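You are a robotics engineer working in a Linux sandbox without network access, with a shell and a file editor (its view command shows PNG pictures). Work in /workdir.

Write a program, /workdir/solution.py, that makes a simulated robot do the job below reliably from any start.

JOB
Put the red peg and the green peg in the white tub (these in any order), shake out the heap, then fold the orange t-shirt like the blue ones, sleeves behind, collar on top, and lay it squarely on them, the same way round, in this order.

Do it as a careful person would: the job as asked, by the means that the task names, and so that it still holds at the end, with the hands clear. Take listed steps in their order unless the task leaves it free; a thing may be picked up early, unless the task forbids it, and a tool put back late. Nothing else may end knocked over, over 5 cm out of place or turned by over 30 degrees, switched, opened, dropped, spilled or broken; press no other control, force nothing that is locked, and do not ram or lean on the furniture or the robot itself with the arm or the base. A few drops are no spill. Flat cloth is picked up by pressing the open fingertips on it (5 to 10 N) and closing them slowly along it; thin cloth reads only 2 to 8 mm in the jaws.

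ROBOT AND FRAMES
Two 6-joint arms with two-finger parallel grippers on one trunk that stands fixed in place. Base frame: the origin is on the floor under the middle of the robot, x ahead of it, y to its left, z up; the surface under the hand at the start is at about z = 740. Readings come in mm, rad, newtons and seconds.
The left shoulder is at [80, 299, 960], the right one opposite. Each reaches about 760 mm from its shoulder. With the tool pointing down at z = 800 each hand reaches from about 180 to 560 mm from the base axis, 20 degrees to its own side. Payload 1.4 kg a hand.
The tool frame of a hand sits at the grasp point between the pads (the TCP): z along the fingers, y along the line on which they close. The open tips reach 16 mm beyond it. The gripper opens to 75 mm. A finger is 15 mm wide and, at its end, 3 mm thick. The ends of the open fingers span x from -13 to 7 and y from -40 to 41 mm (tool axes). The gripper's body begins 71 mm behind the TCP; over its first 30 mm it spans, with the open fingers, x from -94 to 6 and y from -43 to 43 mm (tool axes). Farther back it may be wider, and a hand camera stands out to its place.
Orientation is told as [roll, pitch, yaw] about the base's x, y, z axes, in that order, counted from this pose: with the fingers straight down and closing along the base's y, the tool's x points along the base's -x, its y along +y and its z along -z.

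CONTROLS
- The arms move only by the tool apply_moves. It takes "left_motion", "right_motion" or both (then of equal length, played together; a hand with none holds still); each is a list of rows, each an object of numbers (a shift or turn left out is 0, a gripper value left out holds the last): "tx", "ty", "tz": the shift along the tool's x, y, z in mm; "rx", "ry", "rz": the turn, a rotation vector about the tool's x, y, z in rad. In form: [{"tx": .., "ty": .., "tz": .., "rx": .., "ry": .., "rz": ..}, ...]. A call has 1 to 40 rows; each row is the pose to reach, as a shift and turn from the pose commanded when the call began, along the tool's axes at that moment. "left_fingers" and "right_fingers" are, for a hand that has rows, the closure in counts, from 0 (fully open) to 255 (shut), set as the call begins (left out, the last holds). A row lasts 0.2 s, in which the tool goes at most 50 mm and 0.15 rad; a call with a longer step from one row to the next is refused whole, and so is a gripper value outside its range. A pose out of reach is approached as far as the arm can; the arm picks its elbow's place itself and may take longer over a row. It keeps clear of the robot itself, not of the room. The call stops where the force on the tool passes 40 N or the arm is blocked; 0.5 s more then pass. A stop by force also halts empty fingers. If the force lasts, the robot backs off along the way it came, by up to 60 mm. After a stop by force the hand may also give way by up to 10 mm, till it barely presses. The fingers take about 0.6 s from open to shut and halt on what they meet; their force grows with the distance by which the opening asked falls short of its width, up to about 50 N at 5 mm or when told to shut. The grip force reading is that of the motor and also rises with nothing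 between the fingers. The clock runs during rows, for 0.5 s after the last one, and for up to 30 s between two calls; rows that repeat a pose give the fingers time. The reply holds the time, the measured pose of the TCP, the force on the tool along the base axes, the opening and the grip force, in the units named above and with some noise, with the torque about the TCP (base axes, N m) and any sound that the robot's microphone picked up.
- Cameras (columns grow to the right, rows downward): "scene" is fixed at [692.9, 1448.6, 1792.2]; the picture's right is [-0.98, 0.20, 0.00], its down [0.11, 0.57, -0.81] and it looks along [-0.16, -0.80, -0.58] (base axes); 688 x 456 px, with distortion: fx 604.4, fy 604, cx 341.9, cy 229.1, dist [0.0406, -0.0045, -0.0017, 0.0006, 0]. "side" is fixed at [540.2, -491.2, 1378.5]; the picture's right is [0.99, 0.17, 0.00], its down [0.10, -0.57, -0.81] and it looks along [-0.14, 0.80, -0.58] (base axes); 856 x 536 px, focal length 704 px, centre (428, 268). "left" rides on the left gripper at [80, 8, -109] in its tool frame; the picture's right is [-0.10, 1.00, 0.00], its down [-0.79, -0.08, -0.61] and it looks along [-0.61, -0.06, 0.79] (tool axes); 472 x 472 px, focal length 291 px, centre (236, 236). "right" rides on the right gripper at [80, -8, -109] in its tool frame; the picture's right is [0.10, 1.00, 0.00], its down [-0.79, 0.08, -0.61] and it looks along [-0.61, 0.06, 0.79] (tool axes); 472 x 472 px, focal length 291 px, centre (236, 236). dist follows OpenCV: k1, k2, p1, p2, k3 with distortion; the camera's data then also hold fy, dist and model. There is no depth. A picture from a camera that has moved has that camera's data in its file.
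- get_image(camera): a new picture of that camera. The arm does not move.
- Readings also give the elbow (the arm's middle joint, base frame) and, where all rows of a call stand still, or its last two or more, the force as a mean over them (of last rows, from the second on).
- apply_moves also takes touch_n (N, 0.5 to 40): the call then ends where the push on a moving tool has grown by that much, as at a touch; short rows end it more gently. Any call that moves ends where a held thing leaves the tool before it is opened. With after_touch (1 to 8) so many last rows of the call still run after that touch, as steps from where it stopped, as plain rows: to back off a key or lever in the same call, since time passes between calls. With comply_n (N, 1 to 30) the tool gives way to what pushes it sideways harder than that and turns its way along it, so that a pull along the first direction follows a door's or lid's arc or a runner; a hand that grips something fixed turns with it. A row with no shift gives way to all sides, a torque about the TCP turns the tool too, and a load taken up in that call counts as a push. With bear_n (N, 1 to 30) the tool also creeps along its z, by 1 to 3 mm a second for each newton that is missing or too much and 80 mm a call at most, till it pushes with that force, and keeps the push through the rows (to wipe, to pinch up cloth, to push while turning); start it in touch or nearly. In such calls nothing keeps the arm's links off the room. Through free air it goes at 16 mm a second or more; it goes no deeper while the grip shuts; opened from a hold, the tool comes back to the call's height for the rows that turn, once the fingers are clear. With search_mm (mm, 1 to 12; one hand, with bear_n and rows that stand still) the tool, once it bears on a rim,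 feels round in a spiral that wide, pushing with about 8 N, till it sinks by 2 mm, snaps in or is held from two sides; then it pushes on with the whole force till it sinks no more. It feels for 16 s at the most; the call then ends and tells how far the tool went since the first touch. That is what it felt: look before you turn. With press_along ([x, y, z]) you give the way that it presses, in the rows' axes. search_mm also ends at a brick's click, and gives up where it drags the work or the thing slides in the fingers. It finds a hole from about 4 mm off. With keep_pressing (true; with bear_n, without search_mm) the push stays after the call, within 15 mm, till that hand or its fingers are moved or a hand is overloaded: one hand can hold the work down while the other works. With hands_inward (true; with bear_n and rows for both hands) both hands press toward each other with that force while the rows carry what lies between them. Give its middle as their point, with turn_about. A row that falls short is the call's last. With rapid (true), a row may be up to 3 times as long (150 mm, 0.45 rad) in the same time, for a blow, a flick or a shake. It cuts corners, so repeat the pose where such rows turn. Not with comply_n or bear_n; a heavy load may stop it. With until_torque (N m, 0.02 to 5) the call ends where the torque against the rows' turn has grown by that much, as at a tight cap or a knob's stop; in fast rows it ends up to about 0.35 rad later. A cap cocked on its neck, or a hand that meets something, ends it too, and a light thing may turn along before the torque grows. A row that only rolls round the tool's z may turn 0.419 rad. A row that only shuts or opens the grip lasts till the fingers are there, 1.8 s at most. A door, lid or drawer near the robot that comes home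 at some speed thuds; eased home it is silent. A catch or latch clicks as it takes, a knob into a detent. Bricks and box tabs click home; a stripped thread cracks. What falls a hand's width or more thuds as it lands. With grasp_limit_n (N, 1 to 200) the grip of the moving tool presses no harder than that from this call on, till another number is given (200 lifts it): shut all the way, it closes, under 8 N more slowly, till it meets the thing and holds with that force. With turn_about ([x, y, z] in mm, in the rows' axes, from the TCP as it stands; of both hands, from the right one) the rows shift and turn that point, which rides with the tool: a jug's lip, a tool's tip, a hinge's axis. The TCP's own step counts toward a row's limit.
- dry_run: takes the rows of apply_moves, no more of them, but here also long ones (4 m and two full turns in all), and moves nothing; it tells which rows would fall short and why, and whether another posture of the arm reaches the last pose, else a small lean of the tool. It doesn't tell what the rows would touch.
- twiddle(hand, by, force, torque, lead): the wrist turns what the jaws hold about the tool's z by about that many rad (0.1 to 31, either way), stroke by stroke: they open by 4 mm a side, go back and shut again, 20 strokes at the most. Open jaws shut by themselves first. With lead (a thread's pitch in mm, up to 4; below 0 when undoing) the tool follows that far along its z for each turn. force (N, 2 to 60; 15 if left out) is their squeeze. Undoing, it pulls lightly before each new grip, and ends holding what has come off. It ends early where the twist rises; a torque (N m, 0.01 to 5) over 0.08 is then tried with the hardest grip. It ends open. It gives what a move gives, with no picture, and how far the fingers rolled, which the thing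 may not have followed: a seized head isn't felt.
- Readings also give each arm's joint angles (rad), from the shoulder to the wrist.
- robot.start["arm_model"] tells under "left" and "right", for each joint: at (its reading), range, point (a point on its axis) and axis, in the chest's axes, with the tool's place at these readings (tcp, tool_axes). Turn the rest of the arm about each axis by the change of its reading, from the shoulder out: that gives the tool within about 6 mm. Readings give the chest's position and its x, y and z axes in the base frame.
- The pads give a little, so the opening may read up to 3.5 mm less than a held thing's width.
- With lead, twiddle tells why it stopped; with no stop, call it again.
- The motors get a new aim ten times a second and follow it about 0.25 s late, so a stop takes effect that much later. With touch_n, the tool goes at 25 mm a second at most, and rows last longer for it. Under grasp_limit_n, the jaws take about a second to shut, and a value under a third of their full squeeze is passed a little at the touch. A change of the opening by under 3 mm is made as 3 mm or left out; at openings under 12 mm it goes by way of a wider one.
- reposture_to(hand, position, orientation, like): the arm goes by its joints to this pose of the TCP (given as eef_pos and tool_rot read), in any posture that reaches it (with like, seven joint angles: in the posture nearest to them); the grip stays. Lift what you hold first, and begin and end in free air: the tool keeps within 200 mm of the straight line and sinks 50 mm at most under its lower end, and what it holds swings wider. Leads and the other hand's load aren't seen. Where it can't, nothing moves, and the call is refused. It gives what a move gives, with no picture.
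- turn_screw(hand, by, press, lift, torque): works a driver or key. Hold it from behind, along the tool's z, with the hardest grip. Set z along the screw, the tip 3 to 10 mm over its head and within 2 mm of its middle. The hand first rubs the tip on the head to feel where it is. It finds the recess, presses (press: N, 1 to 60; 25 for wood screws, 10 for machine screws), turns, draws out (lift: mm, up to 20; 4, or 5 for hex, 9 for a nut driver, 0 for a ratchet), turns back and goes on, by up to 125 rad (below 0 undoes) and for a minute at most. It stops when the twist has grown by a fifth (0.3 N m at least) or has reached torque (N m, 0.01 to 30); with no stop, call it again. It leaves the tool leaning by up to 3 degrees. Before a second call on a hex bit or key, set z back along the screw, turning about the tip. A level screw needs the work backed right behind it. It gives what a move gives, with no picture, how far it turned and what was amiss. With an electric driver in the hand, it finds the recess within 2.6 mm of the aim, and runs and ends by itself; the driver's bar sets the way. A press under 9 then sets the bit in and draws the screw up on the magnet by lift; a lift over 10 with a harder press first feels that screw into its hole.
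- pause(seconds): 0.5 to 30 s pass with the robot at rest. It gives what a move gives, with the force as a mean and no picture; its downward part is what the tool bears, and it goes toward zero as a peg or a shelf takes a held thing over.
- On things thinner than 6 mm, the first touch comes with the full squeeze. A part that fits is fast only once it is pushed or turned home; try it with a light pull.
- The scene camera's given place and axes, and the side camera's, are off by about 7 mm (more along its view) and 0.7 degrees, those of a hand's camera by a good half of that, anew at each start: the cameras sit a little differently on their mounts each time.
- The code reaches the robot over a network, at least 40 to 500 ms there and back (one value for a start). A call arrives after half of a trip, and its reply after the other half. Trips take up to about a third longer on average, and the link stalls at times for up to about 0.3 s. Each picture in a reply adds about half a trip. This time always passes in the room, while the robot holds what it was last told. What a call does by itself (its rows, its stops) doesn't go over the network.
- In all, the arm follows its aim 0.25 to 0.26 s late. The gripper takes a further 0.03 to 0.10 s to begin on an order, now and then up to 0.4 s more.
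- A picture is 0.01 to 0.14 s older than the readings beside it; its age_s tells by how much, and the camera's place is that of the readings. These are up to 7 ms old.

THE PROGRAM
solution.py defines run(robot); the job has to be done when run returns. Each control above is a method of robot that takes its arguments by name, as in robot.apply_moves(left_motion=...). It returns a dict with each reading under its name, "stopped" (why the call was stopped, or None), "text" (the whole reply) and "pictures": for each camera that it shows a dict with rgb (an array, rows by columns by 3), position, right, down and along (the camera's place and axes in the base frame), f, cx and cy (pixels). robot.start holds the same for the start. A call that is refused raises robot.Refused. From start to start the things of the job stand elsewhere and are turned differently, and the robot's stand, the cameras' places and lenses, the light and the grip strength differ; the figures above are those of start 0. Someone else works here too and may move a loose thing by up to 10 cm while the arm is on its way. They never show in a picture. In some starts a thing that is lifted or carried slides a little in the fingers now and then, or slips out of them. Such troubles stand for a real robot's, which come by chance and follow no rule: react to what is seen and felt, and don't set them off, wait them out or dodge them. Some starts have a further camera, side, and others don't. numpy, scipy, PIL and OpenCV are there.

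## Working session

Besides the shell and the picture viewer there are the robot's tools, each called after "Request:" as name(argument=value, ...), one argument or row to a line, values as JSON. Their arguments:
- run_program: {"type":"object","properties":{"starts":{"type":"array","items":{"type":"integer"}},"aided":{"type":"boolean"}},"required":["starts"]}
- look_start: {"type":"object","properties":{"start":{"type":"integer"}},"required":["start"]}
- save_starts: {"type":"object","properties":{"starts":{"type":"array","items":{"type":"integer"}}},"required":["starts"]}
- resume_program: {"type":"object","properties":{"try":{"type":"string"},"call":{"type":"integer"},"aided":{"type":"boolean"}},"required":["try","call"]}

Start 0 reads:
clock: 0.0
left_eef_pos: [274.3, 283.3, 1020.3]
left_tool_rot: [-0.002, -0.002, -0.002]
left_force: [-0.5, 0.8, 0.0]
left_wrist_torque: [-0.03, -0.01, -0.03]
left_width: 74.9
left_finger_force: 0.0
left_joint angles: [0.063, -0.042, 0.0, 1.705, 1.477, 1.569, 0.063]
left_elbow: [69.0, 299.0, 1223.8]
right_eef_pos: [271.8, -39.4, 978.1]
right_tool_rot: [0.001, -0.01, 0.004]
right_force: [0.1, 0.3, -0.1]
right_wrist_torque: [0.0, -0.02, 0.01]
right_width: 74.9
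right_finger_force: 0.1
right_joint angles: [0.798, 0.353, 0.0, 1.414, 1.365, 1.578, 0.794]
right_elbow: [137.8, -219.9, 1208.0]
chest position: [0.0, 0.1, 959.9]
chest axes: [[1.0, 0.0, 0.0], [0.0, 1.0, 0.0], [0.0, 0.0, 1.0]]
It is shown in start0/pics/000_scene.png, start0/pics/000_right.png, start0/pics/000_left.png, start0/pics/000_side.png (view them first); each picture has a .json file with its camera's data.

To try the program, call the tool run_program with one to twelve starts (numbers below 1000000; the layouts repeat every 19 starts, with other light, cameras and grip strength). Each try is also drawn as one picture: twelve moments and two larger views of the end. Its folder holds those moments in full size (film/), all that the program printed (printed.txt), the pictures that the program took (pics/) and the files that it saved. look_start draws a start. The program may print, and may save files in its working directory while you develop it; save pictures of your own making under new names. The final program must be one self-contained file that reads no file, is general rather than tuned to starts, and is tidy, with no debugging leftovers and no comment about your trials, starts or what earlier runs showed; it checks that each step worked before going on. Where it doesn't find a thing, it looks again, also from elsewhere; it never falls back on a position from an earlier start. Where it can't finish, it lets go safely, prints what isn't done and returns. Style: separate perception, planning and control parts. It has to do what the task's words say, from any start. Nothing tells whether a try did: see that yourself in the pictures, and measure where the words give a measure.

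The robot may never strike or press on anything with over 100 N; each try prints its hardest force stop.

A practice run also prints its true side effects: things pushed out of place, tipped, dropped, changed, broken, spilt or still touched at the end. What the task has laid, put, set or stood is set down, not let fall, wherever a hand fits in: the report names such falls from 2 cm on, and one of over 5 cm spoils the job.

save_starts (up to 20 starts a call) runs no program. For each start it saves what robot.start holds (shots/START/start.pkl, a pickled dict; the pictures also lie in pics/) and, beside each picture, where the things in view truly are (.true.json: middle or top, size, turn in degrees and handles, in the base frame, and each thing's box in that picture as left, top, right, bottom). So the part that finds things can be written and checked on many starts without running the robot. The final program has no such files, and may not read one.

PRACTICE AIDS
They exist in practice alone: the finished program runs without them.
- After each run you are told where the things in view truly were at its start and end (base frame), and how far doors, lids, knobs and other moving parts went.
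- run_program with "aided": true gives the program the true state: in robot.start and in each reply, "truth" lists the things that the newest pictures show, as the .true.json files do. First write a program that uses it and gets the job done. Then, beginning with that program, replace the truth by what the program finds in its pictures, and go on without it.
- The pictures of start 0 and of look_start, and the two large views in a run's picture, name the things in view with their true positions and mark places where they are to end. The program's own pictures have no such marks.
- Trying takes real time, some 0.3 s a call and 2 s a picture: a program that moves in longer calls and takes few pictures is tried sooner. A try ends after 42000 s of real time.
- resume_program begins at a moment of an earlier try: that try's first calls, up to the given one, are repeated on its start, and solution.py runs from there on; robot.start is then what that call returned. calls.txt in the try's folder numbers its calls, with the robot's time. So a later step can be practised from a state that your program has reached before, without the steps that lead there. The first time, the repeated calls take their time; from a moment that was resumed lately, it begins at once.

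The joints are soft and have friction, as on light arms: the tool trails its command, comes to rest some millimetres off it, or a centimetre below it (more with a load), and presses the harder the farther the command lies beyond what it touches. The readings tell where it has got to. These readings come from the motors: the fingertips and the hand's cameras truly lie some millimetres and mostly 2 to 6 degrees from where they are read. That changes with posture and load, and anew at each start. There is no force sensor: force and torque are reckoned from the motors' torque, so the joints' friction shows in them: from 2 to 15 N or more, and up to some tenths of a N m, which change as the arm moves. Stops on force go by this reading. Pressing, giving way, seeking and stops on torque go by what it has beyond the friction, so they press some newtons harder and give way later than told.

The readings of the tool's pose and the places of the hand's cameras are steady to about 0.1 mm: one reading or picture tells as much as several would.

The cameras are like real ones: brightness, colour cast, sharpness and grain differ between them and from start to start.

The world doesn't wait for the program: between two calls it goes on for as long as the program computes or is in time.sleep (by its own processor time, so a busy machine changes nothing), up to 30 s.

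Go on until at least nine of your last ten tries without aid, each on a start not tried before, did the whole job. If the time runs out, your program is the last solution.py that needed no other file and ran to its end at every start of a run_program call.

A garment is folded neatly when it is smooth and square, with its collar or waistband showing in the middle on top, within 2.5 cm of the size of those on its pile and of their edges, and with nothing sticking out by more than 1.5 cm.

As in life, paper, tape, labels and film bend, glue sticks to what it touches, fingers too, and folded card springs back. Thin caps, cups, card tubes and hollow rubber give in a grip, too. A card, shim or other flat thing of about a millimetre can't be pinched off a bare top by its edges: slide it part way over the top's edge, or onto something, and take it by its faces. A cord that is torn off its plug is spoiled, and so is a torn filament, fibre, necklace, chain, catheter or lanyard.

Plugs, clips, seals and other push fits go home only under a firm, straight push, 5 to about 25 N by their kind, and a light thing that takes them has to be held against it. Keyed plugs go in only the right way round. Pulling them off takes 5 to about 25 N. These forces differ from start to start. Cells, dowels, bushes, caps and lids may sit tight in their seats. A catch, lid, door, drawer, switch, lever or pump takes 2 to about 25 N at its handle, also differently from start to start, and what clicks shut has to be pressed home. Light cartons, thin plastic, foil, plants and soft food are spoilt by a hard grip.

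```bash
cd /workdir; ls -laR . | head -50; cat start0/pics/*.json; nproc; free -g; python3 -c "import cv2, scipy, numpy; print(cv2.__version__, scipy.__version__, numpy.__version__)"; pip list 2>/dev/null
```

```text
.:
total 16
drwxr-xr-x  4 agent agent 4096 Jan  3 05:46 .
drwxr-xr-x 22 root  root  4096 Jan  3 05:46 ..
drwxr-xr-x  2 agent agent 4096 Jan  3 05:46 pics
drwxr-xr-x  3 agent agent 4096 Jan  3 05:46 start0

./pics:
total 8
drwxr-xr-x 2 agent agent 4096 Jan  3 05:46 .
drwxr-xr-x 4 agent agent 4096 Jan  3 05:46 ..

./start0:
total 12
drwxr-xr-x 3 agent agent 4096 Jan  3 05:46 .
drwxr-xr-x 4 agent agent 4096 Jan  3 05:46 ..
drwxr-xr-x 2 agent agent 4096 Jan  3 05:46 pics

./start0/pics:
total 1516
drwxr-xr-x 2 agent agent   4096 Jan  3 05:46 .
drwxr-xr-x 3 agent agent   4096 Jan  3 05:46 ..
-rw-r--r-- 1 agent agent    197 Jan  1  1970 000_left.json
-rw-r--r-- 1 agent agent 259985 Jan  1  1970 000_left.png
-rw-r--r-- 1 agent agent    195 Jan  1  1970 000_right.json
-rw-r--r-- 1 agent agent 264132 Jan  1  1970 000_right.png
-rw-r--r-- 1 agent agent    276 Jan  1  1970 000_scene.json
-rw-r--r-- 1 agent agent 387478 Jan  1  1970 000_scene.png
-rw-r--r-- 1 agent agent    196 Jan  1  1970 000_side.json
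-rw-r--r-- 1 agent agent 608020 Jan  1  1970 000_side.png
{"position": [193.5, 290.6, 1129.9], "right": [0.0991, 0.995, -0.0013], "down": [0.7858, -0.0774, 0.6135], "along": [0.6104, -0.0618, -0.7896], "f": 291.2, "cx": 236.0, "cy": 236.0, "age_s": 0.044}{"position": [189.9, -47.7, 1086.1], "right": [-0.1004, 0.995, 0.0013], "down": [0.7795, 0.0778, 0.6216], "along": [0.6183, 0.0635, -0.7833], "f": 291.2, "cx": 236.0, "cy": 236.0, "age_s": 0.048}{"position": [692.9, 1448.6, 1792.2], "right": [-0.9805, 0.1966, 0.0], "down": [0.1145, 0.5707, -0.8131], "along": [-0.1599, -0.7973, -0.5821], "f": 604.4, "cx": 341.9, "cy": 229.1, "fy": 604.0, "dist": [0.0406, -0.0045, -0.0017, 0.0006, 0], "model": "radial", "age_s": 0.077}{"position": [540.2, -491.2, 1378.5], "right": [0.9851, 0.1721, 0.0], "down": [0.1003, -0.5739, -0.8128], "along": [-0.1399, 0.8006, -0.5826], "f": 704.4, "cx": 428.0, "cy": 268.0, "age_s": 0.125}2
               total        used        free      shared  buff/cache   available
Mem:               3           0           3           0           0           3
Swap:              0           0           0
4.12.0 1.16.1 2.3.5
```

View /workdir/start0/pics/000_scene.png

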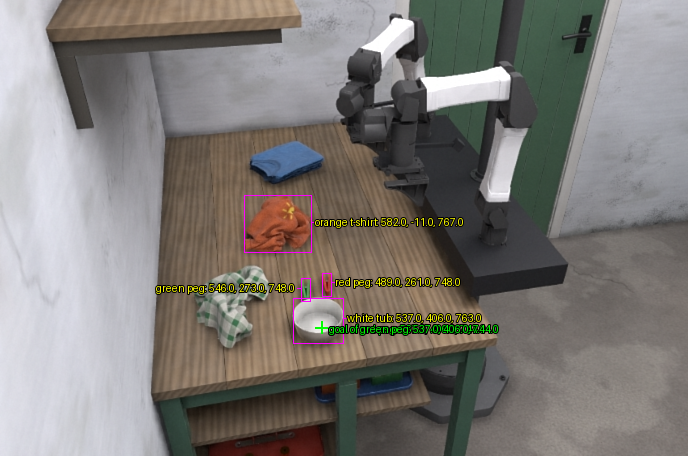

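View /workdir/start0/pics/000_side.png

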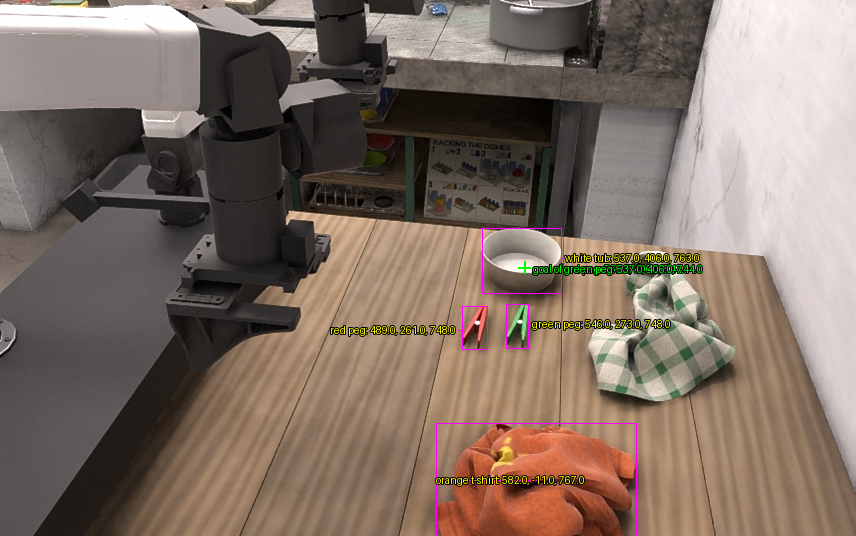

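View /workdir/start0/pics/000_left.png

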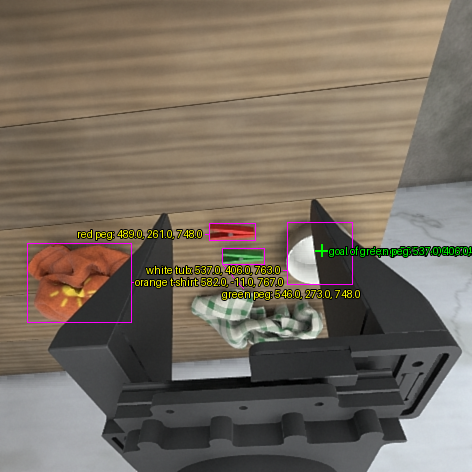

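View /workdir/start0/pics/000_right.png

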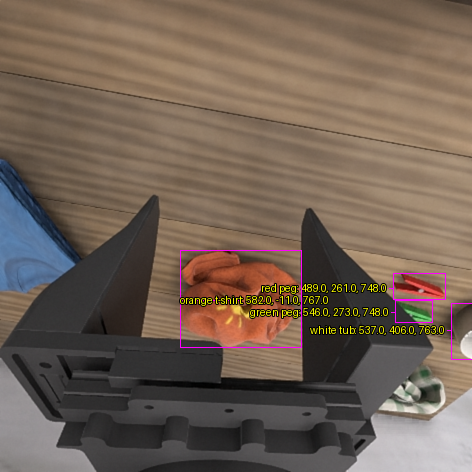

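Request:
save_starts(
  starts=[0,1,2,3,4,5,6,7,8,9,10,11,12,13,14,15,16,17,18,19],
)

```text
shots/0: start.pkl, pics/000_scene.true.json, pics/000_right.true.json, pics/000_left.true.json, pics/000_side.true.json
shots/1: start.pkl, pics/000_scene.true.json, pics/000_right.true.json, pics/000_left.true.json, pics/000_side.true.json
shots/2: start.pkl, pics/000_scene.true.json, pics/000_right.true.json, pics/000_left.true.json, pics/000_side.true.json
shots/3: start.pkl, pics/000_scene.true.json, pics/000_right.true.json, pics/000_left.true.json, pics/000_side.true.json
shots/4: start.pkl, pics/000_scene.true.json, pics/000_right.true.json, pics/000_left.true.json, pics/000_side.true.json
shots/5: start.pkl, pics/000_scene.true.json, pics/000_right.true.json, pics/000_left.true.json, pics/000_side.true.json
shots/6: start.pkl, pics/000_scene.true.json, pics/000_right.true.json, pics/000_left.true.json, pics/000_side.true.json
shots/7: start.pkl, pics/000_scene.true.json, pics/000_right.true.json, pics/000_left.true.json, pics/000_side.true.json
shots/8: start.pkl, pics/000_scene.true.json, pics/000_right.true.json, pics/000_left.true.json, pics/000_side.true.json
shots/9: start.pkl, pics/000_scene.true.json, pics/000_right.true.json, pics/000_left.true.json, pics/000_side.true.json
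shots/10: start.pkl, pics/000_scene.true.json, pics/000_right.true.json, pics/000_left.true.json, pics/000_side.true.json
shots/11: start.pkl, pics/000_scene.true.json, pics/000_right.true.json, pics/000_left.true.json, pics/000_side.true.json
shots/12: start.pkl, pics/000_scene.true.json, pics/000_right.true.json, pics/000_left.true.json, pics/000_side.true.json
shots/13: start.pkl, pics/000_scene.true.json, pics/000_right.true.json, pics/000_left.true.json, pics/000_side.true.json
shots/14: start.pkl, pics/000_scene.true.json, pics/000_right.true.json, pics/000_left.true.json, pics/000_side.true.json
shots/15: start.pkl, pics/000_scene.true.json, pics/000_right.true.json, pics/000_left.true.json, pics/000_side.true.json
shots/16: start.pkl, pics/000_scene.true.json, pics/000_right.true.json, pics/000_left.true.json, pics/000_side.true.json
shots/17: start.pkl, pics/000_scene.true.json, pics/000_right.true.json, pics/000_left.true.json, pics/000_side.true.json
shots/18: start.pkl, pics/000_scene.true.json, pics/000_right.true.json, pics/000_left.true.json, pics/000_side.true.json
shots/19: start.pkl, pics/000_scene.true.json, pics/000_right.true.json, pics/000_left.true.json, pics/000_side.true.json
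```

```bash
cd /workdir; ls shots/0/pics shots/1/pics; cat shots/0/pics/000_scene.true.json; python3 -c "
import pickle,numpy as np
d=pickle.load(open('shots/0/start.pkl','rb'))
for k,v in d.items():
    if k=='pictures':
        for c,p in v.items(): print(c,{a:(b if a!='rgb' else b.shape) for a,b in p.items()})
    else: print(k,repr(v))
for i in range(20):
    d=pickle.load(open(f'shots/{i}/start.pkl','rb'))
    print(i,d['left_eef_pos'],d['right_eef_pos'],d['chest position'],{c:(p['position'],p['rgb'].shape,p['f']) for c,p in d['pictures'].items() if c in('scene','side')})
"
```

```text
shots/0/pics:
000_left.json
000_left.png
000_left.true.json
000_right.json
000_right.png
000_right.true.json
000_scene.json
000_scene.png
000_scene.true.json
000_side.json
000_side.png
000_side.true.json

shots/1/pics:
000_left.json
000_left.png
000_left.true.json
000_right.json
000_right.png
000_right.true.json
000_scene.json
000_scene.png
000_scene.true.json
000_side.json
000_side.png
000_side.true.json
{"time_s": 0.0, "things": [{"name": "red peg", "centre": [489.0, 261.0, 748.0], "size": [76.0, 24.0, 16.0], "yaw": -97.0, "tilt": 0, "foot_top_z": [740.0, 756.0], "box": [322, 273, 331, 296]}, {"name": "peg tub", "top": [537.0, 406.0, 744.0], "size": [76.0, 76.0], "yaw": -81.0}, {"name": "green peg", "centre": [546.0, 273.0, 748.0], "size": [76.0, 24.0, 16.0], "yaw": -96.0, "tilt": 0, "foot_top_z": [740.0, 756.0], "box": [301, 278, 310, 301]}, {"name": "orange t-shirt", "centre": [582.0, -11.0, 767.0], "corners": [[525.0, 77.0, 745.0], [501.0, -92.0, 746.0], [650.0, -71.0, 744.0], [690.0, 62.0, 742.0]], "top_z": 830.0, "own_corners": [[598.0, -42.0, 745.0], [603.0, -15.0, 741.0], [671.0, 49.0, 741.0], [486.0, -34.0, 742.0]], "lies_open": 0.22, "neck": [570.0, 34.0, 743.0], "box": [244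, 195, 311, 252]}, {"name": "white tub", "centre": [537.0, 406.0, 763.0], "size": [120.0, 117.0, 45.0], "yaw": -81.0, "tilt": 0, "foot_top_z": [740.0, 785.0], "box": [293, 298, 343, 343]}]}stopped None
text 'clock: 0.0\nleft_eef_pos: [274.3, 283.3, 1020.3]\nleft_tool_rot: [-0.002, -0.002, -0.002]\nleft_force: [-0.5, 0.8, 0.0]\nleft_wrist_torque: [-0.03, -0.01, -0.03]\nleft_width: 74.9\nleft_finger_force: 0.0\nleft_joint angles: [0.063, -0.042, 0.0, 1.705, 1.477, 1.569, 0.063]\nleft_elbow: [69.0, 299.0, 1223.8]\nright_eef_pos: [271.8, -39.4, 978.1]\nright_tool_rot: [0.001, -0.01, 0.004]\nright_force: [0.1, 0.3, -0.1]\nright_wrist_torque: [0.0, -0.02, 0.01]\nright_width: 74.9\nright_finger_force: 0.1\nright_joint angles: [0.798, 0.353, 0.0, 1.414, 1.365, 1.578, 0.794]\nright_elbow: [137.8, -219.9, 1208.0]\nchest position: [0.0, 0.1, 959.9]\nchest axes: [[1.0, 0.0, 0.0], [0.0, 1.0, 0.0], [0.0, 0.0, 1.0]]'
clock 0.0
left_eef_pos [274.3, 283.3, 1020.3]
left_tool_rot [-0.002, -0.002, -0.002]
left_force [-0.5, 0.8, 0.0]
left_wrist_torque [-0.03, -0.01, -0.03]
left_width 74.9
left_finger_force 0.0
left_joint angles [0.063, -0.042, 0.0, 1.705, 1.477, 1.569, 0.063]
left_elbow [69.0, 299.0, 1223.8]
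right_eef_pos [271.8, -39.4, 978.1]
right_tool_rot [0.001, -0.01, 0.004]
right_force [0.1, 0.3, -0.1]
right_wrist_torque [0.0, -0.02, 0.01]
right_width 74.9
right_finger_force 0.1
right_joint angles [0.798, 0.353, 0.0, 1.414, 1.365, 1.578, 0.794]
right_elbow [137.8, -219.9, 1208.0]
chest position [0.0, 0.1, 959.9]
chest axes [[1.0, 0.0, 0.0], [0.0, 1.0, 0.0], [0.0, 0.0, 1.0]]
scene {'position': array([ 692.9, 1448.6, 1792.2]), 'right': array([-0.9805,  0.1966,  0.    ]), 'down': array([ 0.1145,  0.5707, -0.8131]), 'along': array([-0.1599, -0.7973, -0.5821]), 'f': 604.4, 'cx': 341.9, 'cy': 229.1, 'fy': 604.0, 'dist': array([ 0.0406, -0.0045, -0.0017,  0.0006,  0.    ]), 'model': 'radial', 'age_s': 0.077, 'rgb': (456, 688, 3)}
right {'position': array([ 189.9,  -47.7, 1086.1]), 'right': array([-0.1004,  0.995 ,  0.0013]), 'down': array([0.7795, 0.0778, 0.6216]), 'along': array([ 0.6183,  0.0635, -0.7833]), 'f': 291.2, 'cx': 236.0, 'cy': 236.0, 'age_s': 0.048, 'rgb': (472, 472, 3)}
left {'position': array([ 193.5,  290.6, 1129.9]), 'right': array([ 0.0991,  0.995 , -0.0013]), 'down': array([ 0.7858, -0.0774,  0.6135]), 'along': array([ 0.6104, -0.0618, -0.7896]), 'f': 291.2, 'cx': 236.0, 'cy': 236.0, 'age_s': 0.044, 'rgb': (472, 472, 3)}
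side {'position': array([ 540.2, -491.2, 1378.5]), 'right': array([0.9851, 0.1721, 0.    ]), 'down': array([ 0.1003, -0.5739, -0.8128]), 'along': array([-0.1399,  0.8006, -0.5826]), 'f': 704.4, 'cx': 428.0, 'cy': 268.0, 'age_s': 0.125, 'rgb': (536, 856, 3)}
arm_model {'left': {'at': [0.06353, -0.04119, 0.0, 1.70536, 1.47637, 1.5687, 0.06266], 'range': [[-2.58309, 3.01942], [-1.53589, 2.05949], [0.0, 0.0], [0.03491, 3.05433], [-1.53589, 1.53589], [0.03491, 3.10669], [-2.05949, 2.05949]], 'point': [[60.0, 300.0, -40.9], [80.0, 298.7, 0.0], [80.0, 298.7, 0.0], [69.1, 299.4, 263.8], [318.1, 283.6, 300.7], [357.6, 281.1, 226.7], [318.2, 283.5, 191.4]], 'axis': [[0.0, 0.0, -1.0], [0.0635, 0.998, 0.0], [0.0, 0.0, 0.0], [0.0635, 0.998, 0.0], [0.0635, 0.998, 0.0], [0.998, -0.0635, 0.0011], [-0.001, 0.0021, 1.0]], 'slides': [False, False, False, False, False, False, False], 'tcp': [274.4, 283.3, 60.3], 'tool_axes': [[-1.0, 0.0009, -0.001], [0.0009, 1.0, -0.0021], [0.001, -0.0021, -1.0]]}, 'right': {'at': [0.79796, 0.35273, 0.0, 1.41459, 1.36502, 1.57708, 0.7943], 'range': [[-2.58309, 3.01942], [-1.53589, 2.05949], [0.0, 0.0], [0.03491, 3.05433], [-1.53589, 1.53589], [0.03491, 3.10669], [-2.05949, 2.05949]], 'point': [[60.0, -300.0, -40.9], [73.9, -285.7, 0.0], [73.9, -285.7, 0.0], [137.6, -220.4, 247.7], [313.6, -40.0, 258.8], [341.6, -11.2, 185.1], [314.5, -39.4, 149.5]], 'axis': [[0.0, 0.0, 1.0], [-0.7159, 0.6982, 0.0], [0.0, 0.0, 0.0], [-0.7159, 0.6982, 0.0], [-0.7159, 0.6982, 0.0], [-0.6982, -0.7159, -0.0093], [0.011, 0.0023, -0.9999]], 'slides': [False, False, False, False, False, False, False], 'tcp': [271.9, -39.3, 18.0], 'tool_axes': [[-0.9999, -0.0035, -0.011], [-0.0035, 1.0, 0.0022], [0.011, 0.0023, -0.9999]]}}
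0 [274.3, 283.3, 1020.3] [271.8, -39.4, 978.1] [0.0, 0.1, 959.9] {'scene': (array([ 692.9, 1448.6, 1792.2]), (456, 688, 3), 604.4), 'side': (array([ 540.2, -491.2, 1378.5]), (536, 856, 3), 704.4)}
1 [197.6, 523.7, 977.9] [271.6, -36.2, 978.5] [-0.0, 0.1, 960.0] {'scene': (array([ 297.9,  763.5, 1517.3]), (456, 688, 3), 479.0), 'side': (array([ 505.2, -349.8, 1517.1]), (536, 856, 3), 650.3)}
2 [273.9, 284.3, 1011.6] [271.0, -46.0, 978.6] [-0.1, 0.2, 960.0] {'scene': (array([ 382.4, -444.3, 1458.3]), (456, 688, 3), 601.2), 'side': (array([ 104.6, 1045.8, 1640.4]), (536, 856, 3), 736.3)}
3 [290.2, 270.1, 980.1] [272.1, -10.9, 980.5] [0.1, 0.1, 960.1] {'scene': (array([ 257.6,  792.2, 1442.5]), (456, 688, 3), 494.3), 'side': (array([ 367.4, -434.3, 1442.6]), (536, 856, 3), 733.6)}
4 [284.0, 274.2, 978.6] [269.8, -47.4, 1001.1] [0.0, 0.0, 960.1] {'scene': (array([ 252.1,  633.1, 1581.2]), (456, 688, 3), 490.0), 'side': (array([ 463. , 1545.6, 1687.2]), (536, 856, 3), 736.3)}
5 [196.9, 524.7, 977.3] [269.3, -33.4, 978.0] [-0.1, -0.0, 960.1] {'scene': (array([ 395.3, -260.4, 1592.9]), (456, 688, 3), 486.8), 'side': (array([ 105.4,  909.3, 1805.3]), (536, 856, 3), 736.3)}
6 [306.8, 251.7, 977.3] [269.3, -10.0, 978.2] [-0.0, -0.1, 959.9] {'scene': (array([ 254.6, -318. , 1545.8]), (456, 688, 3), 550.5), 'side': (array([ 571.9,  662.4, 1561.8]), (536, 856, 3), 524.0)}
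7 [284.9, 271.6, 1033.4] [271.8, -23.1, 979.4] [-0.1, 0.0, 960.0] {'scene': (array([ 650.1,  673.5, 1541.5]), (456, 688, 3), 422.6), 'side': (array([ 419.7, -347.7, 1541.8]), (536, 856, 3), 648.4)}
8 [297.8, 258.2, 977.8] [272.2, -29.5, 977.7] [0.0, 0.0, 960.0] {'scene': (array([  79.5, 1052.8, 1586.2]), (456, 688, 3), 604.4), 'side': (array([ 607.9,  607. , 1573. ]), (536, 856, 3), 736.3)}
9 [291.3, 268.4, 1014.1] [272.1, 4.4, 980.7] [0.1, -0.0, 960.0] {'scene': (array([ 515.4,  728.1, 1508.8]), (456, 688, 3), 457.5), 'side': (array([ 354.5, -369.7, 1509.3]), (536, 856, 3), 702.8)}
10 [200.5, 521.4, 979.8] [270.6, -43.1, 980.3] [-0.1, -0.0, 959.9] {'scene': (array([ 456. , -475.5, 1377.2]), (456, 688, 3), 573.7), 'side': (array([ 614.6,  849.2, 1377. ]), (536, 856, 3), 591.1)}
11 [297.6, 258.3, 977.5] [264.2, -70.6, 977.9] [0.0, -0.0, 960.1] {'scene': (array([ 523.6, -350.9, 1546.1]), (456, 688, 3), 533.3), 'side': (array([ 326.8,  640.8, 1532.9]), (536, 856, 3), 580.7)}
12 [307.7, 241.1, 977.2] [270.2, -23.8, 978.0] [0.2, 0.3, 960.0] {'scene': (array([ 786.2,  679.7, 1460.6]), (456, 688, 3), 438.2), 'side': (array([ -40.1,  942.3, 1688.4]), (536, 856, 3), 736.3)}
13 [271.4, 286.1, 1014.0] [270.0, -37.6, 980.7] [-0.1, 0.1, 960.0] {'scene': (array([ 211.1,  854.4, 1856.7]), (456, 688, 3), 604.4), 'side': (array([ 708.5,  749.1, 1448.7]), (536, 856, 3), 562.0)}
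14 [310.0, 302.8, 979.7] [270.9, -0.4, 980.9] [0.0, 0.1, 959.9] {'scene': (array([ 653. , 1196.2, 1503.6]), (456, 688, 3), 604.4), 'side': (array([ 308.2, -344.1, 1498.5]), (536, 856, 3), 701.7)}
15 [253.8, 303.2, 977.4] [271.8, -13.7, 979.2] [0.1, -0.1, 960.1] {'scene': (array([  74.9,  735.9, 1448.3]), (456, 688, 3), 539.2), 'side': (array([ 315.5, -384.1, 1448.3]), (536, 856, 3), 736.3)}
16 [298.3, 259.5, 977.9] [272.5, -28.9, 977.5] [0.1, -0.1, 960.0] {'scene': (array([ 685.7, 1173. , 1480.7]), (456, 688, 3), 604.4), 'side': (array([ 764.3, -431.7, 1314.6]), (536, 856, 3), 673.6)}
17 [319.7, 304.2, 978.2] [268.6, -38.3, 977.9] [0.0, 0.0, 960.1] {'scene': (array([ 467.6, -434.4, 1464.5]), (456, 688, 3), 574.5), 'side': (array([ 377.7,  740.4, 1515.1]), (536, 856, 3), 583.5)}
18 [256.7, 296.5, 1007.8] [271.9, 28.7, 977.4] [0.1, 0.0, 959.9] {'scene': (array([ 466. ,  931.8, 1317.2]), (456, 688, 3), 460.5), 'side': (array([ 393.1, -243.7, 1589.2]), (536, 856, 3), 596.5)}
19 [289.4, 269.4, 977.3] [271.8, -36.8, 1004.3] [0.0, 0.0, 960.0] {'scene': (array([ 530.6, -364.2, 1527.3]), (456, 688, 3), 553.1), 'side': (array([ 550.6,  868.8, 1331.1]), (536, 856, 3), 574.0)}
```

```bash
cd /workdir; mkdir -p dev view; cat > dev/mont.py <<'E'
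import cv2,numpy as np,sys
def mont(ims,cols,w=None,h=None,labels=None):
    w=w or max(i.shape[1] for i in ims); h=h or max(i.shape[0] for i in ims)
    rows=(len(ims)+cols-1)//cols
    M=np.zeros((rows*h,cols*w,3),np.uint8)
    for k,i in enumerate(ims):
        s=min(w/i.shape[1],h/i.shape[0])
        j=cv2.resize(i,(int(i.shape[1]*s),int(i.shape[0]*s)),interpolation=cv2.INTER_AREA if s<1 else cv2.INTER_CUBIC)
        if labels: cv2.putText(j,str(labels[k]),(4,16),0,0.5,(0,255,255),1,cv2.LINE_AA)
        r,c=divmod(k,cols); M[r*h:r*h+j.shape[0],c*w:c*w+j.shape[1]]=j
    return M
if __name__=='__main__':
    out,cols,w,h=sys.argv[1],int(sys.argv[2]),int(sys.argv[3]),int(sys.argv[4])
    fs=sys.argv[5:]
    cv2.imwrite(out,mont([cv2.imread(f) for f in fs],cols,w,h,['/'.join(f.split('/')[-3:]).replace('/pics','').replace('.png','') for f in fs]))
E
python3 dev/mont.py view/a.png 3 660 440 shots/{0,1,2,3,4,5,6,7,8}/pics/000_scene.png; python3 dev/mont.py view/b.png 3 660 440 shots/{9,10,11,12,13,14,15,16,17,18,19}/pics/000_scene.png
```

```text
(no output)
```

View /workdir/view/a.png

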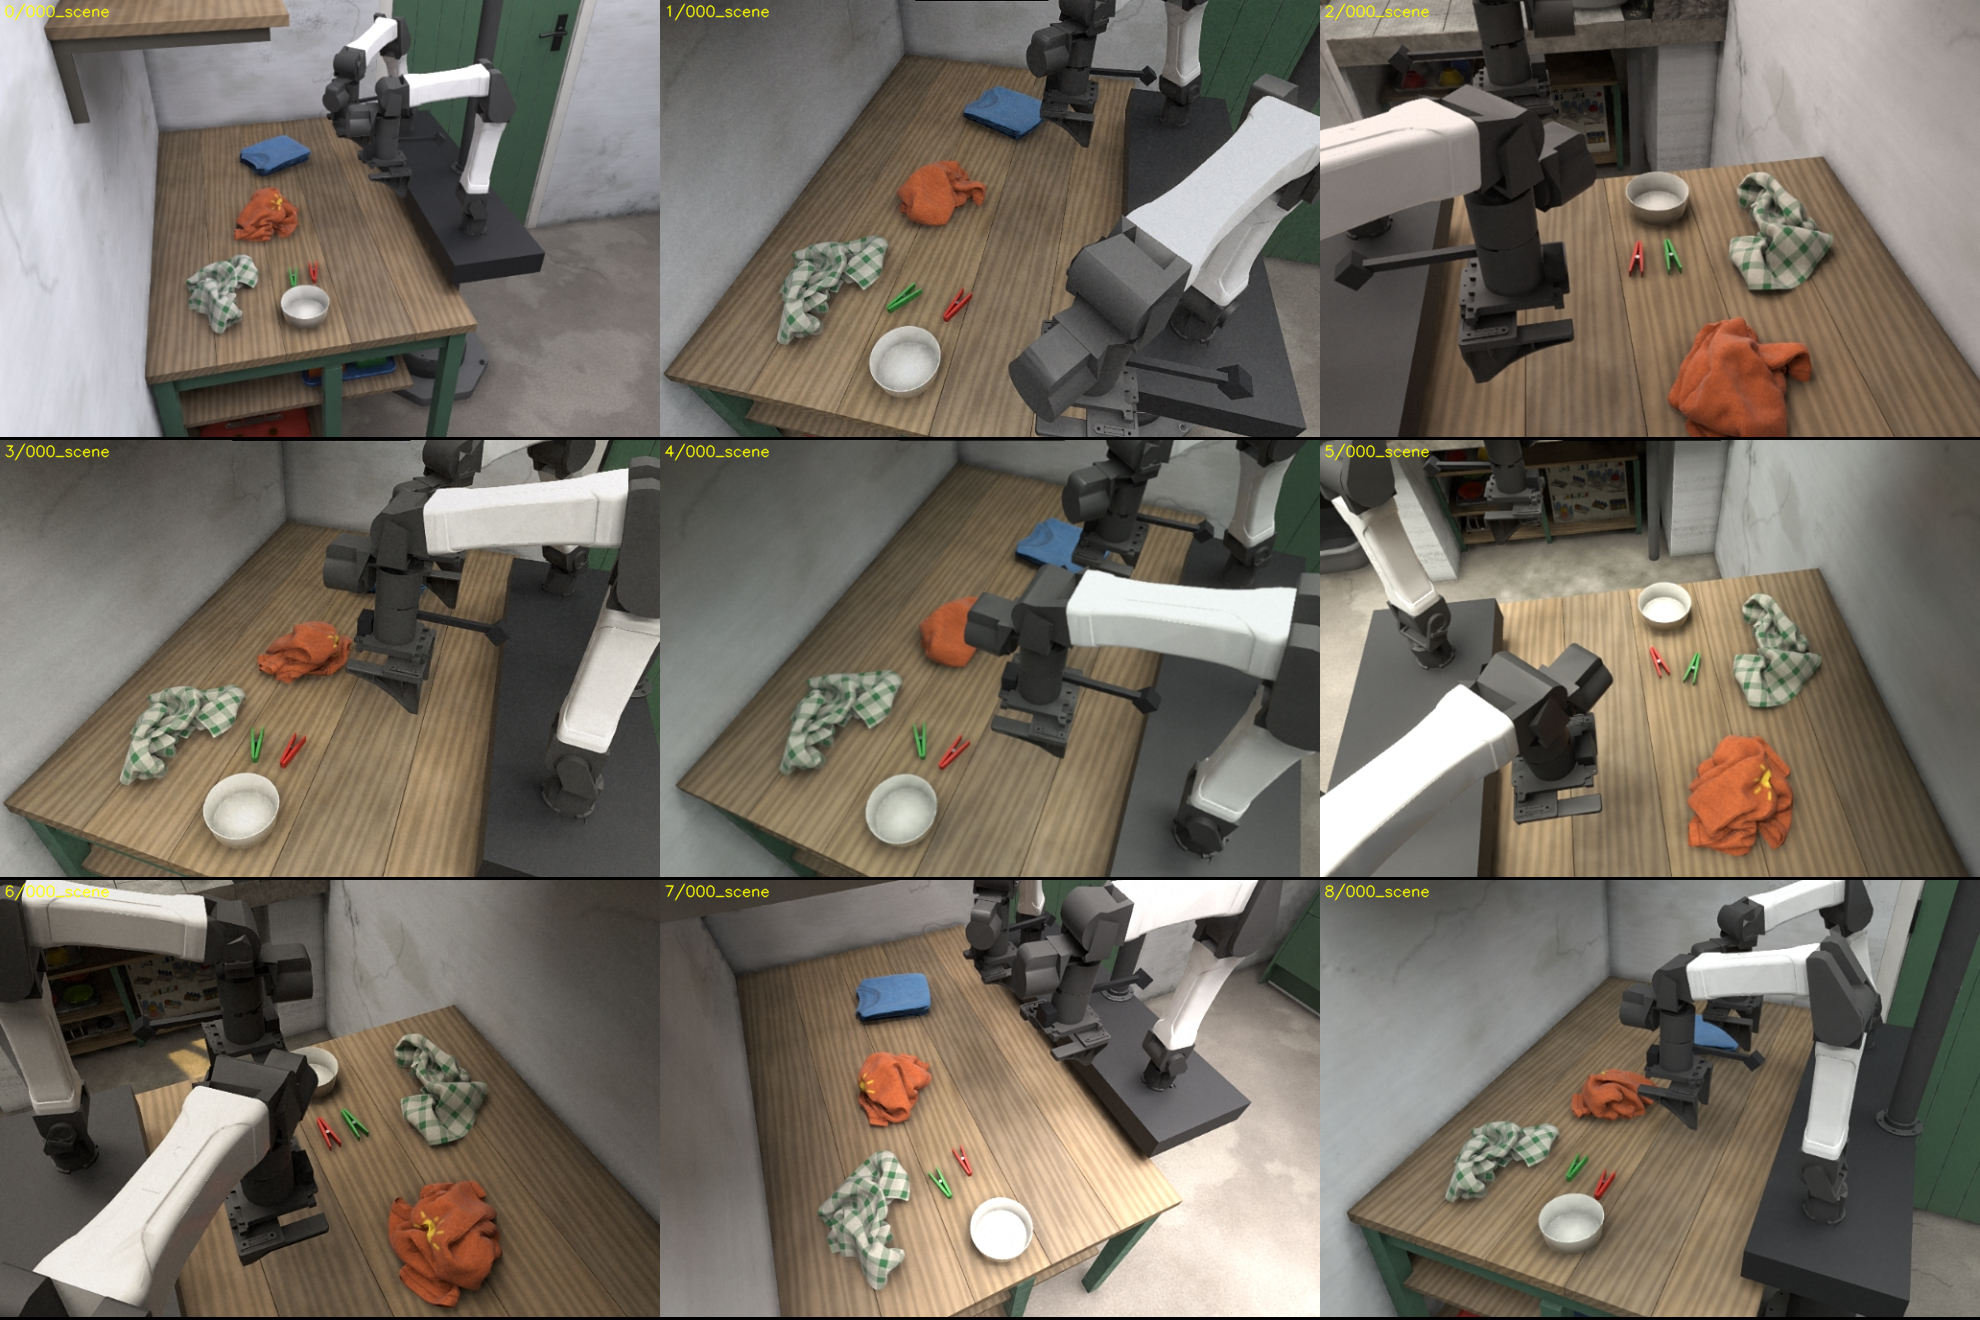

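View /workdir/view/b.png

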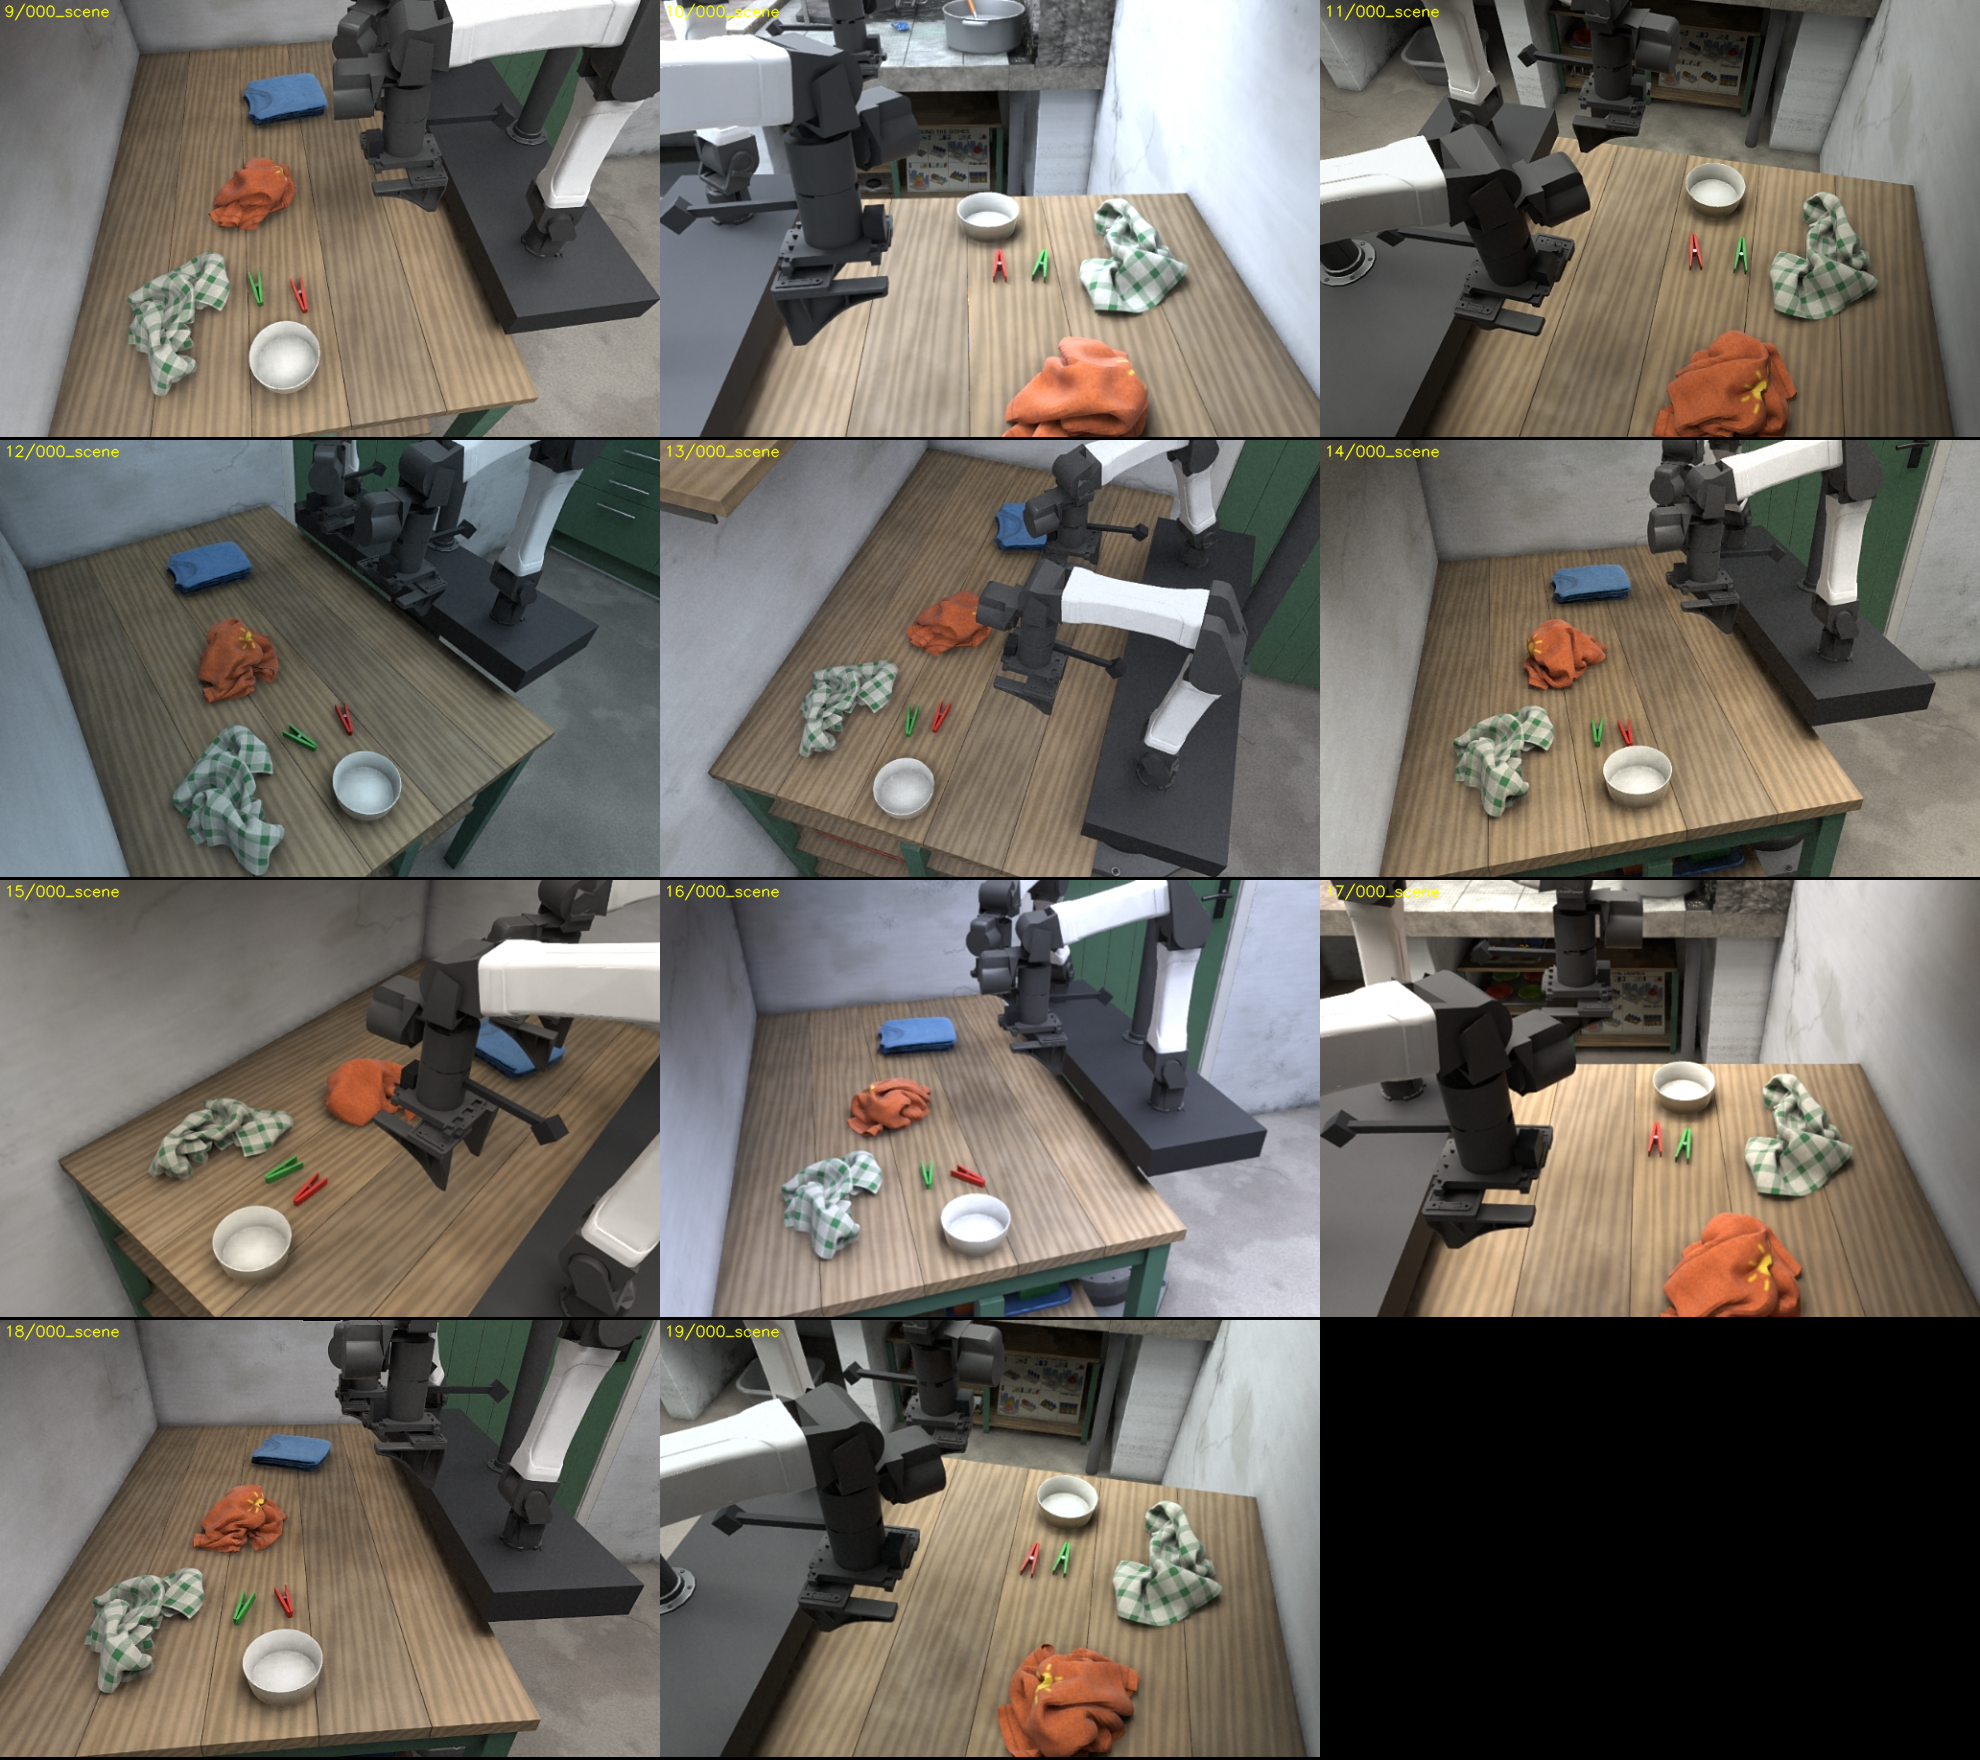

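```bash
cd /workdir; python3 -c "
import json,glob
for i in range(20):
    T={}
    for f in glob.glob(f'shots/{i}/pics/*.true.json'):
        for t in json.load(open(f))['things']: T[t['name']]=t
    if i<2: print(T.keys())
    print(i,[(n[:5],T[n].get('centre')[:2],T[n].get('yaw')) for n in ['red peg','green peg','white tub']],T['red peg']['foot_top_z'][0], T['orange t-shirt']['centre'],T['orange t-shirt']['top_z'],T['orange t-shirt']['lies_open'],T['orange t-shirt']['neck'])
    for n in T:
        if n not in ['red peg','green peg','white tub','orange t-shirt','peg tub']: print('   ',T[n])
"; python3 dev/mont.py view/a.png 4 472 472 shots/{1,2,3,4,5,6,7,12}/pics/000_right.png
```

```text
dict_keys(['red peg', 'peg tub', 'green peg', 'orange t-shirt', 'white tub'])
0 [('red p', [489.0, 261.0], -97.0), ('green', [546.0, 273.0], -96.0), ('white', [537.0, 406.0], -81.0)] 740.0 [582.0, -11.0, 767.0] 830.0 0.22 [570.0, 34.0, 743.0]
dict_keys(['red peg', 'peg tub', 'green peg', 'orange t-shirt', 'white tub'])
1 [('red p', [465.0, 284.0], -111.0), ('green', [572.0, 292.0], -123.0), ('white', [515.0, 426.0], -75.0)] 740.0 [598.0, -9.0, 769.0] 833.0 0.2 [576.0, -17.0, 789.0]
2 [('red p', [479.0, 268.0], -103.0), ('green', [537.0, 265.0], -89.0), ('white', [539.0, 408.0], -84.0)] 740.0 [572.0, -11.0, 769.0] 833.0 0.2 [594.0, -3.0, 789.0]
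    {'name': 'folded blue t-shirt', 'centre': [464.0, -398.0, 771.0], 'size': [189.0, 229.0, 21.0], 'yaw': -60.0, 'tilt': 0, 'foot_top_z': [761.0, 782.0]}
3 [('red p', [504.0, 269.0], -95.0), ('green', [572.0, 278.0], -69.0), ('white', [525.0, 423.0], -68.0)] 740.0 [572.0, -1.0, 770.0] 838.0 0.2 [599.0, 84.0, 745.0]
4 [('red p', [479.0, 275.0], -105.0), ('green', [548.0, 275.0], -57.0), ('white', [507.0, 416.0], -59.0)] 740.0 [598.0, -9.0, 769.0] 833.0 0.2 [576.0, -17.0, 789.0]
    {'name': 'folded blue t-shirt', 'centre': [464.0, -374.0, 771.0], 'size': [189.0, 229.0, 21.0], 'yaw': -103.0, 'tilt': 0, 'foot_top_z': [761.0, 782.0]}
5 [('red p', [486.0, 298.0], -76.0), ('green', [558.0, 270.0], -116.0), ('white', [520.0, 434.0], -95.0)] 740.0 [588.0, -9.0, 767.0] 830.0 0.22 [600.0, -54.0, 743.0]
6 [('red p', [483.0, 269.0], -86.0), ('green', [539.0, 270.0], -81.0), ('white', [505.0, 418.0], -72.0)] 740.0 [582.0, -11.0, 767.0] 830.0 0.22 [570.0, 34.0, 743.0]
7 [('red p', [514.0, 251.0], -89.0), ('green', [578.0, 283.0], -80.0), ('white', [509.0, 434.0], -78.0)] 740.0 [598.0, -19.0, 770.0] 838.0 0.2 [571.0, -104.0, 745.0]
8 [('red p', [485.0, 281.0], -87.0), ('green', [562.0, 255.0], -88.0), ('white', [486.0, 412.0], -79.0)] 740.0 [588.0, -9.0, 767.0] 830.0 0.22 [600.0, -54.0, 743.0]
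    {'name': 'folded blue t-shirt', 'centre': [481.0, -371.0, 771.0], 'size': [189.0, 229.0, 21.0], 'yaw': -80.0, 'tilt': 0, 'foot_top_z': [761.0, 782.0]}
9 [('red p', [502.0, 278.0], -82.0), ('green', [585.0, 250.0], -83.0), ('white', [541.0, 408.0], -87.0)] 740.0 [572.0, -1.0, 770.0] 838.0 0.2 [599.0, 84.0, 745.0]
    {'name': 'folded blue t-shirt', 'centre': [479.0, -355.0, 771.0], 'size': [189.0, 229.0, 21.0], 'yaw': -83.0, 'tilt': 0, 'foot_top_z': [761.0, 782.0]}
10 [('red p', [502.0, 283.0], -92.0), ('green', [578.0, 281.0], -105.0), ('white', [487.0, 412.0], -92.0)] 740.0 [598.0, -19.0, 770.0] 838.0 0.2 [571.0, -104.0, 745.0]
    {'name': 'brown carton back wall', 'centre': [425.0, 34.0, 675.0], 'moves': 'turns', 'axis': [-1.0, 0.0, 0.0], 'pivot': [425.0, -76.0, 673.0], 'now': 89.8, 'shut_open': [90.0, 0.0]}
    {'name': 'folded blue t-shirt', 'centre': [485.0, -386.0, 750.0], 'size': [189.0, 229.0, 21.0], 'yaw': -96.0, 'tilt': 0, 'foot_top_z': [738.0, 762.0]}
11 [('red p', [496.0, 209.0], -77.0), ('green', [584.0, 219.0], -87.0), ('white', [515.0, 356.0], -100.0)] 740.0 [588.0, -59.0, 767.0] 830.0 0.22 [600.0, -104.0, 743.0]
12 [('red p', [469.0, 265.0], -109.0), ('green', [571.0, 254.0], -70.0), ('white', [533.0, 414.0], -75.0)] 740.0 [582.0, -11.0, 767.0] 830.0 0.22 [570.0, 34.0, 743.0]
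13 [('red p', [514.0, 254.0], -90.0), ('green', [571.0, 282.0], -76.0), ('white', [515.0, 442.0], -87.0)] 740.0 [572.0, -1.0, 770.0] 838.0 0.2 [599.0, 84.0, 745.0]
14 [('red p', [498.0, 325.0], -91.0), ('green', [554.0, 306.0], -99.0), ('white', [505.0, 463.0], -82.0)] 740.0 [598.0, 31.0, 770.0] 838.0 0.2 [571.0, -54.0, 745.0]
    {'name': 'folded blue t-shirt', 'centre': [477.0, -338.0, 771.0], 'size': [189.0, 229.0, 21.0], 'yaw': -91.0, 'tilt': 0, 'foot_top_z': [761.0, 782.0]}
15 [('red p', [508.0, 320.0], -87.0), ('green', [576.0, 317.0], -100.0), ('white', [486.0, 467.0], -117.0)] 740.0 [598.0, 41.0, 769.0] 833.0 0.2 [576.0, 33.0, 789.0]
    {'name': 'folded blue t-shirt', 'centre': [469.0, -332.0, 750.0], 'size': [189.0, 229.0, 21.0], 'yaw': -107.0, 'tilt': 0, 'foot_top_z': [738.0, 762.0]}
16 [('red p', [471.0, 288.0], -51.0), ('green', [549.0, 259.0], -97.0), ('white', [497.0, 441.0], -87.0)] 740.0 [588.0, -9.0, 767.0] 830.0 0.22 [600.0, -54.0, 743.0]
    {'name': 'folded blue t-shirt', 'centre': [464.0, -368.0, 771.0], 'size': [189.0, 229.0, 21.0], 'yaw': -96.0, 'tilt': 0, 'foot_top_z': [761.0, 782.0]}
17 [('red p', [485.0, 289.0], -94.0), ('green', [537.0, 273.0], -102.0), ('white', [541.0, 414.0], -93.0)] 740.0 [588.0, -9.0, 767.0] 830.0 0.22 [600.0, -54.0, 743.0]
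    {'name': 'folded blue t-shirt', 'centre': [470.0, -382.0, 750.0], 'size': [189.0, 229.0, 21.0], 'yaw': -92.0, 'tilt': 0, 'foot_top_z': [738.0, 762.0]}
18 [('red p', [488.0, 308.0], -76.0), ('green', [565.0, 319.0], -105.0), ('white', [492.0, 474.0], -82.0)] 740.0 [582.0, 39.0, 767.0] 830.0 0.22 [570.0, 84.0, 743.0]
19 [('red p', [489.0, 261.0], -97.0), ('green', [546.0, 273.0], -96.0), ('white', [537.0, 406.0], -81.0)] 740.0 [582.0, -11.0, 767.0] 830.0 0.22 [570.0, 34.0, 743.0]
```

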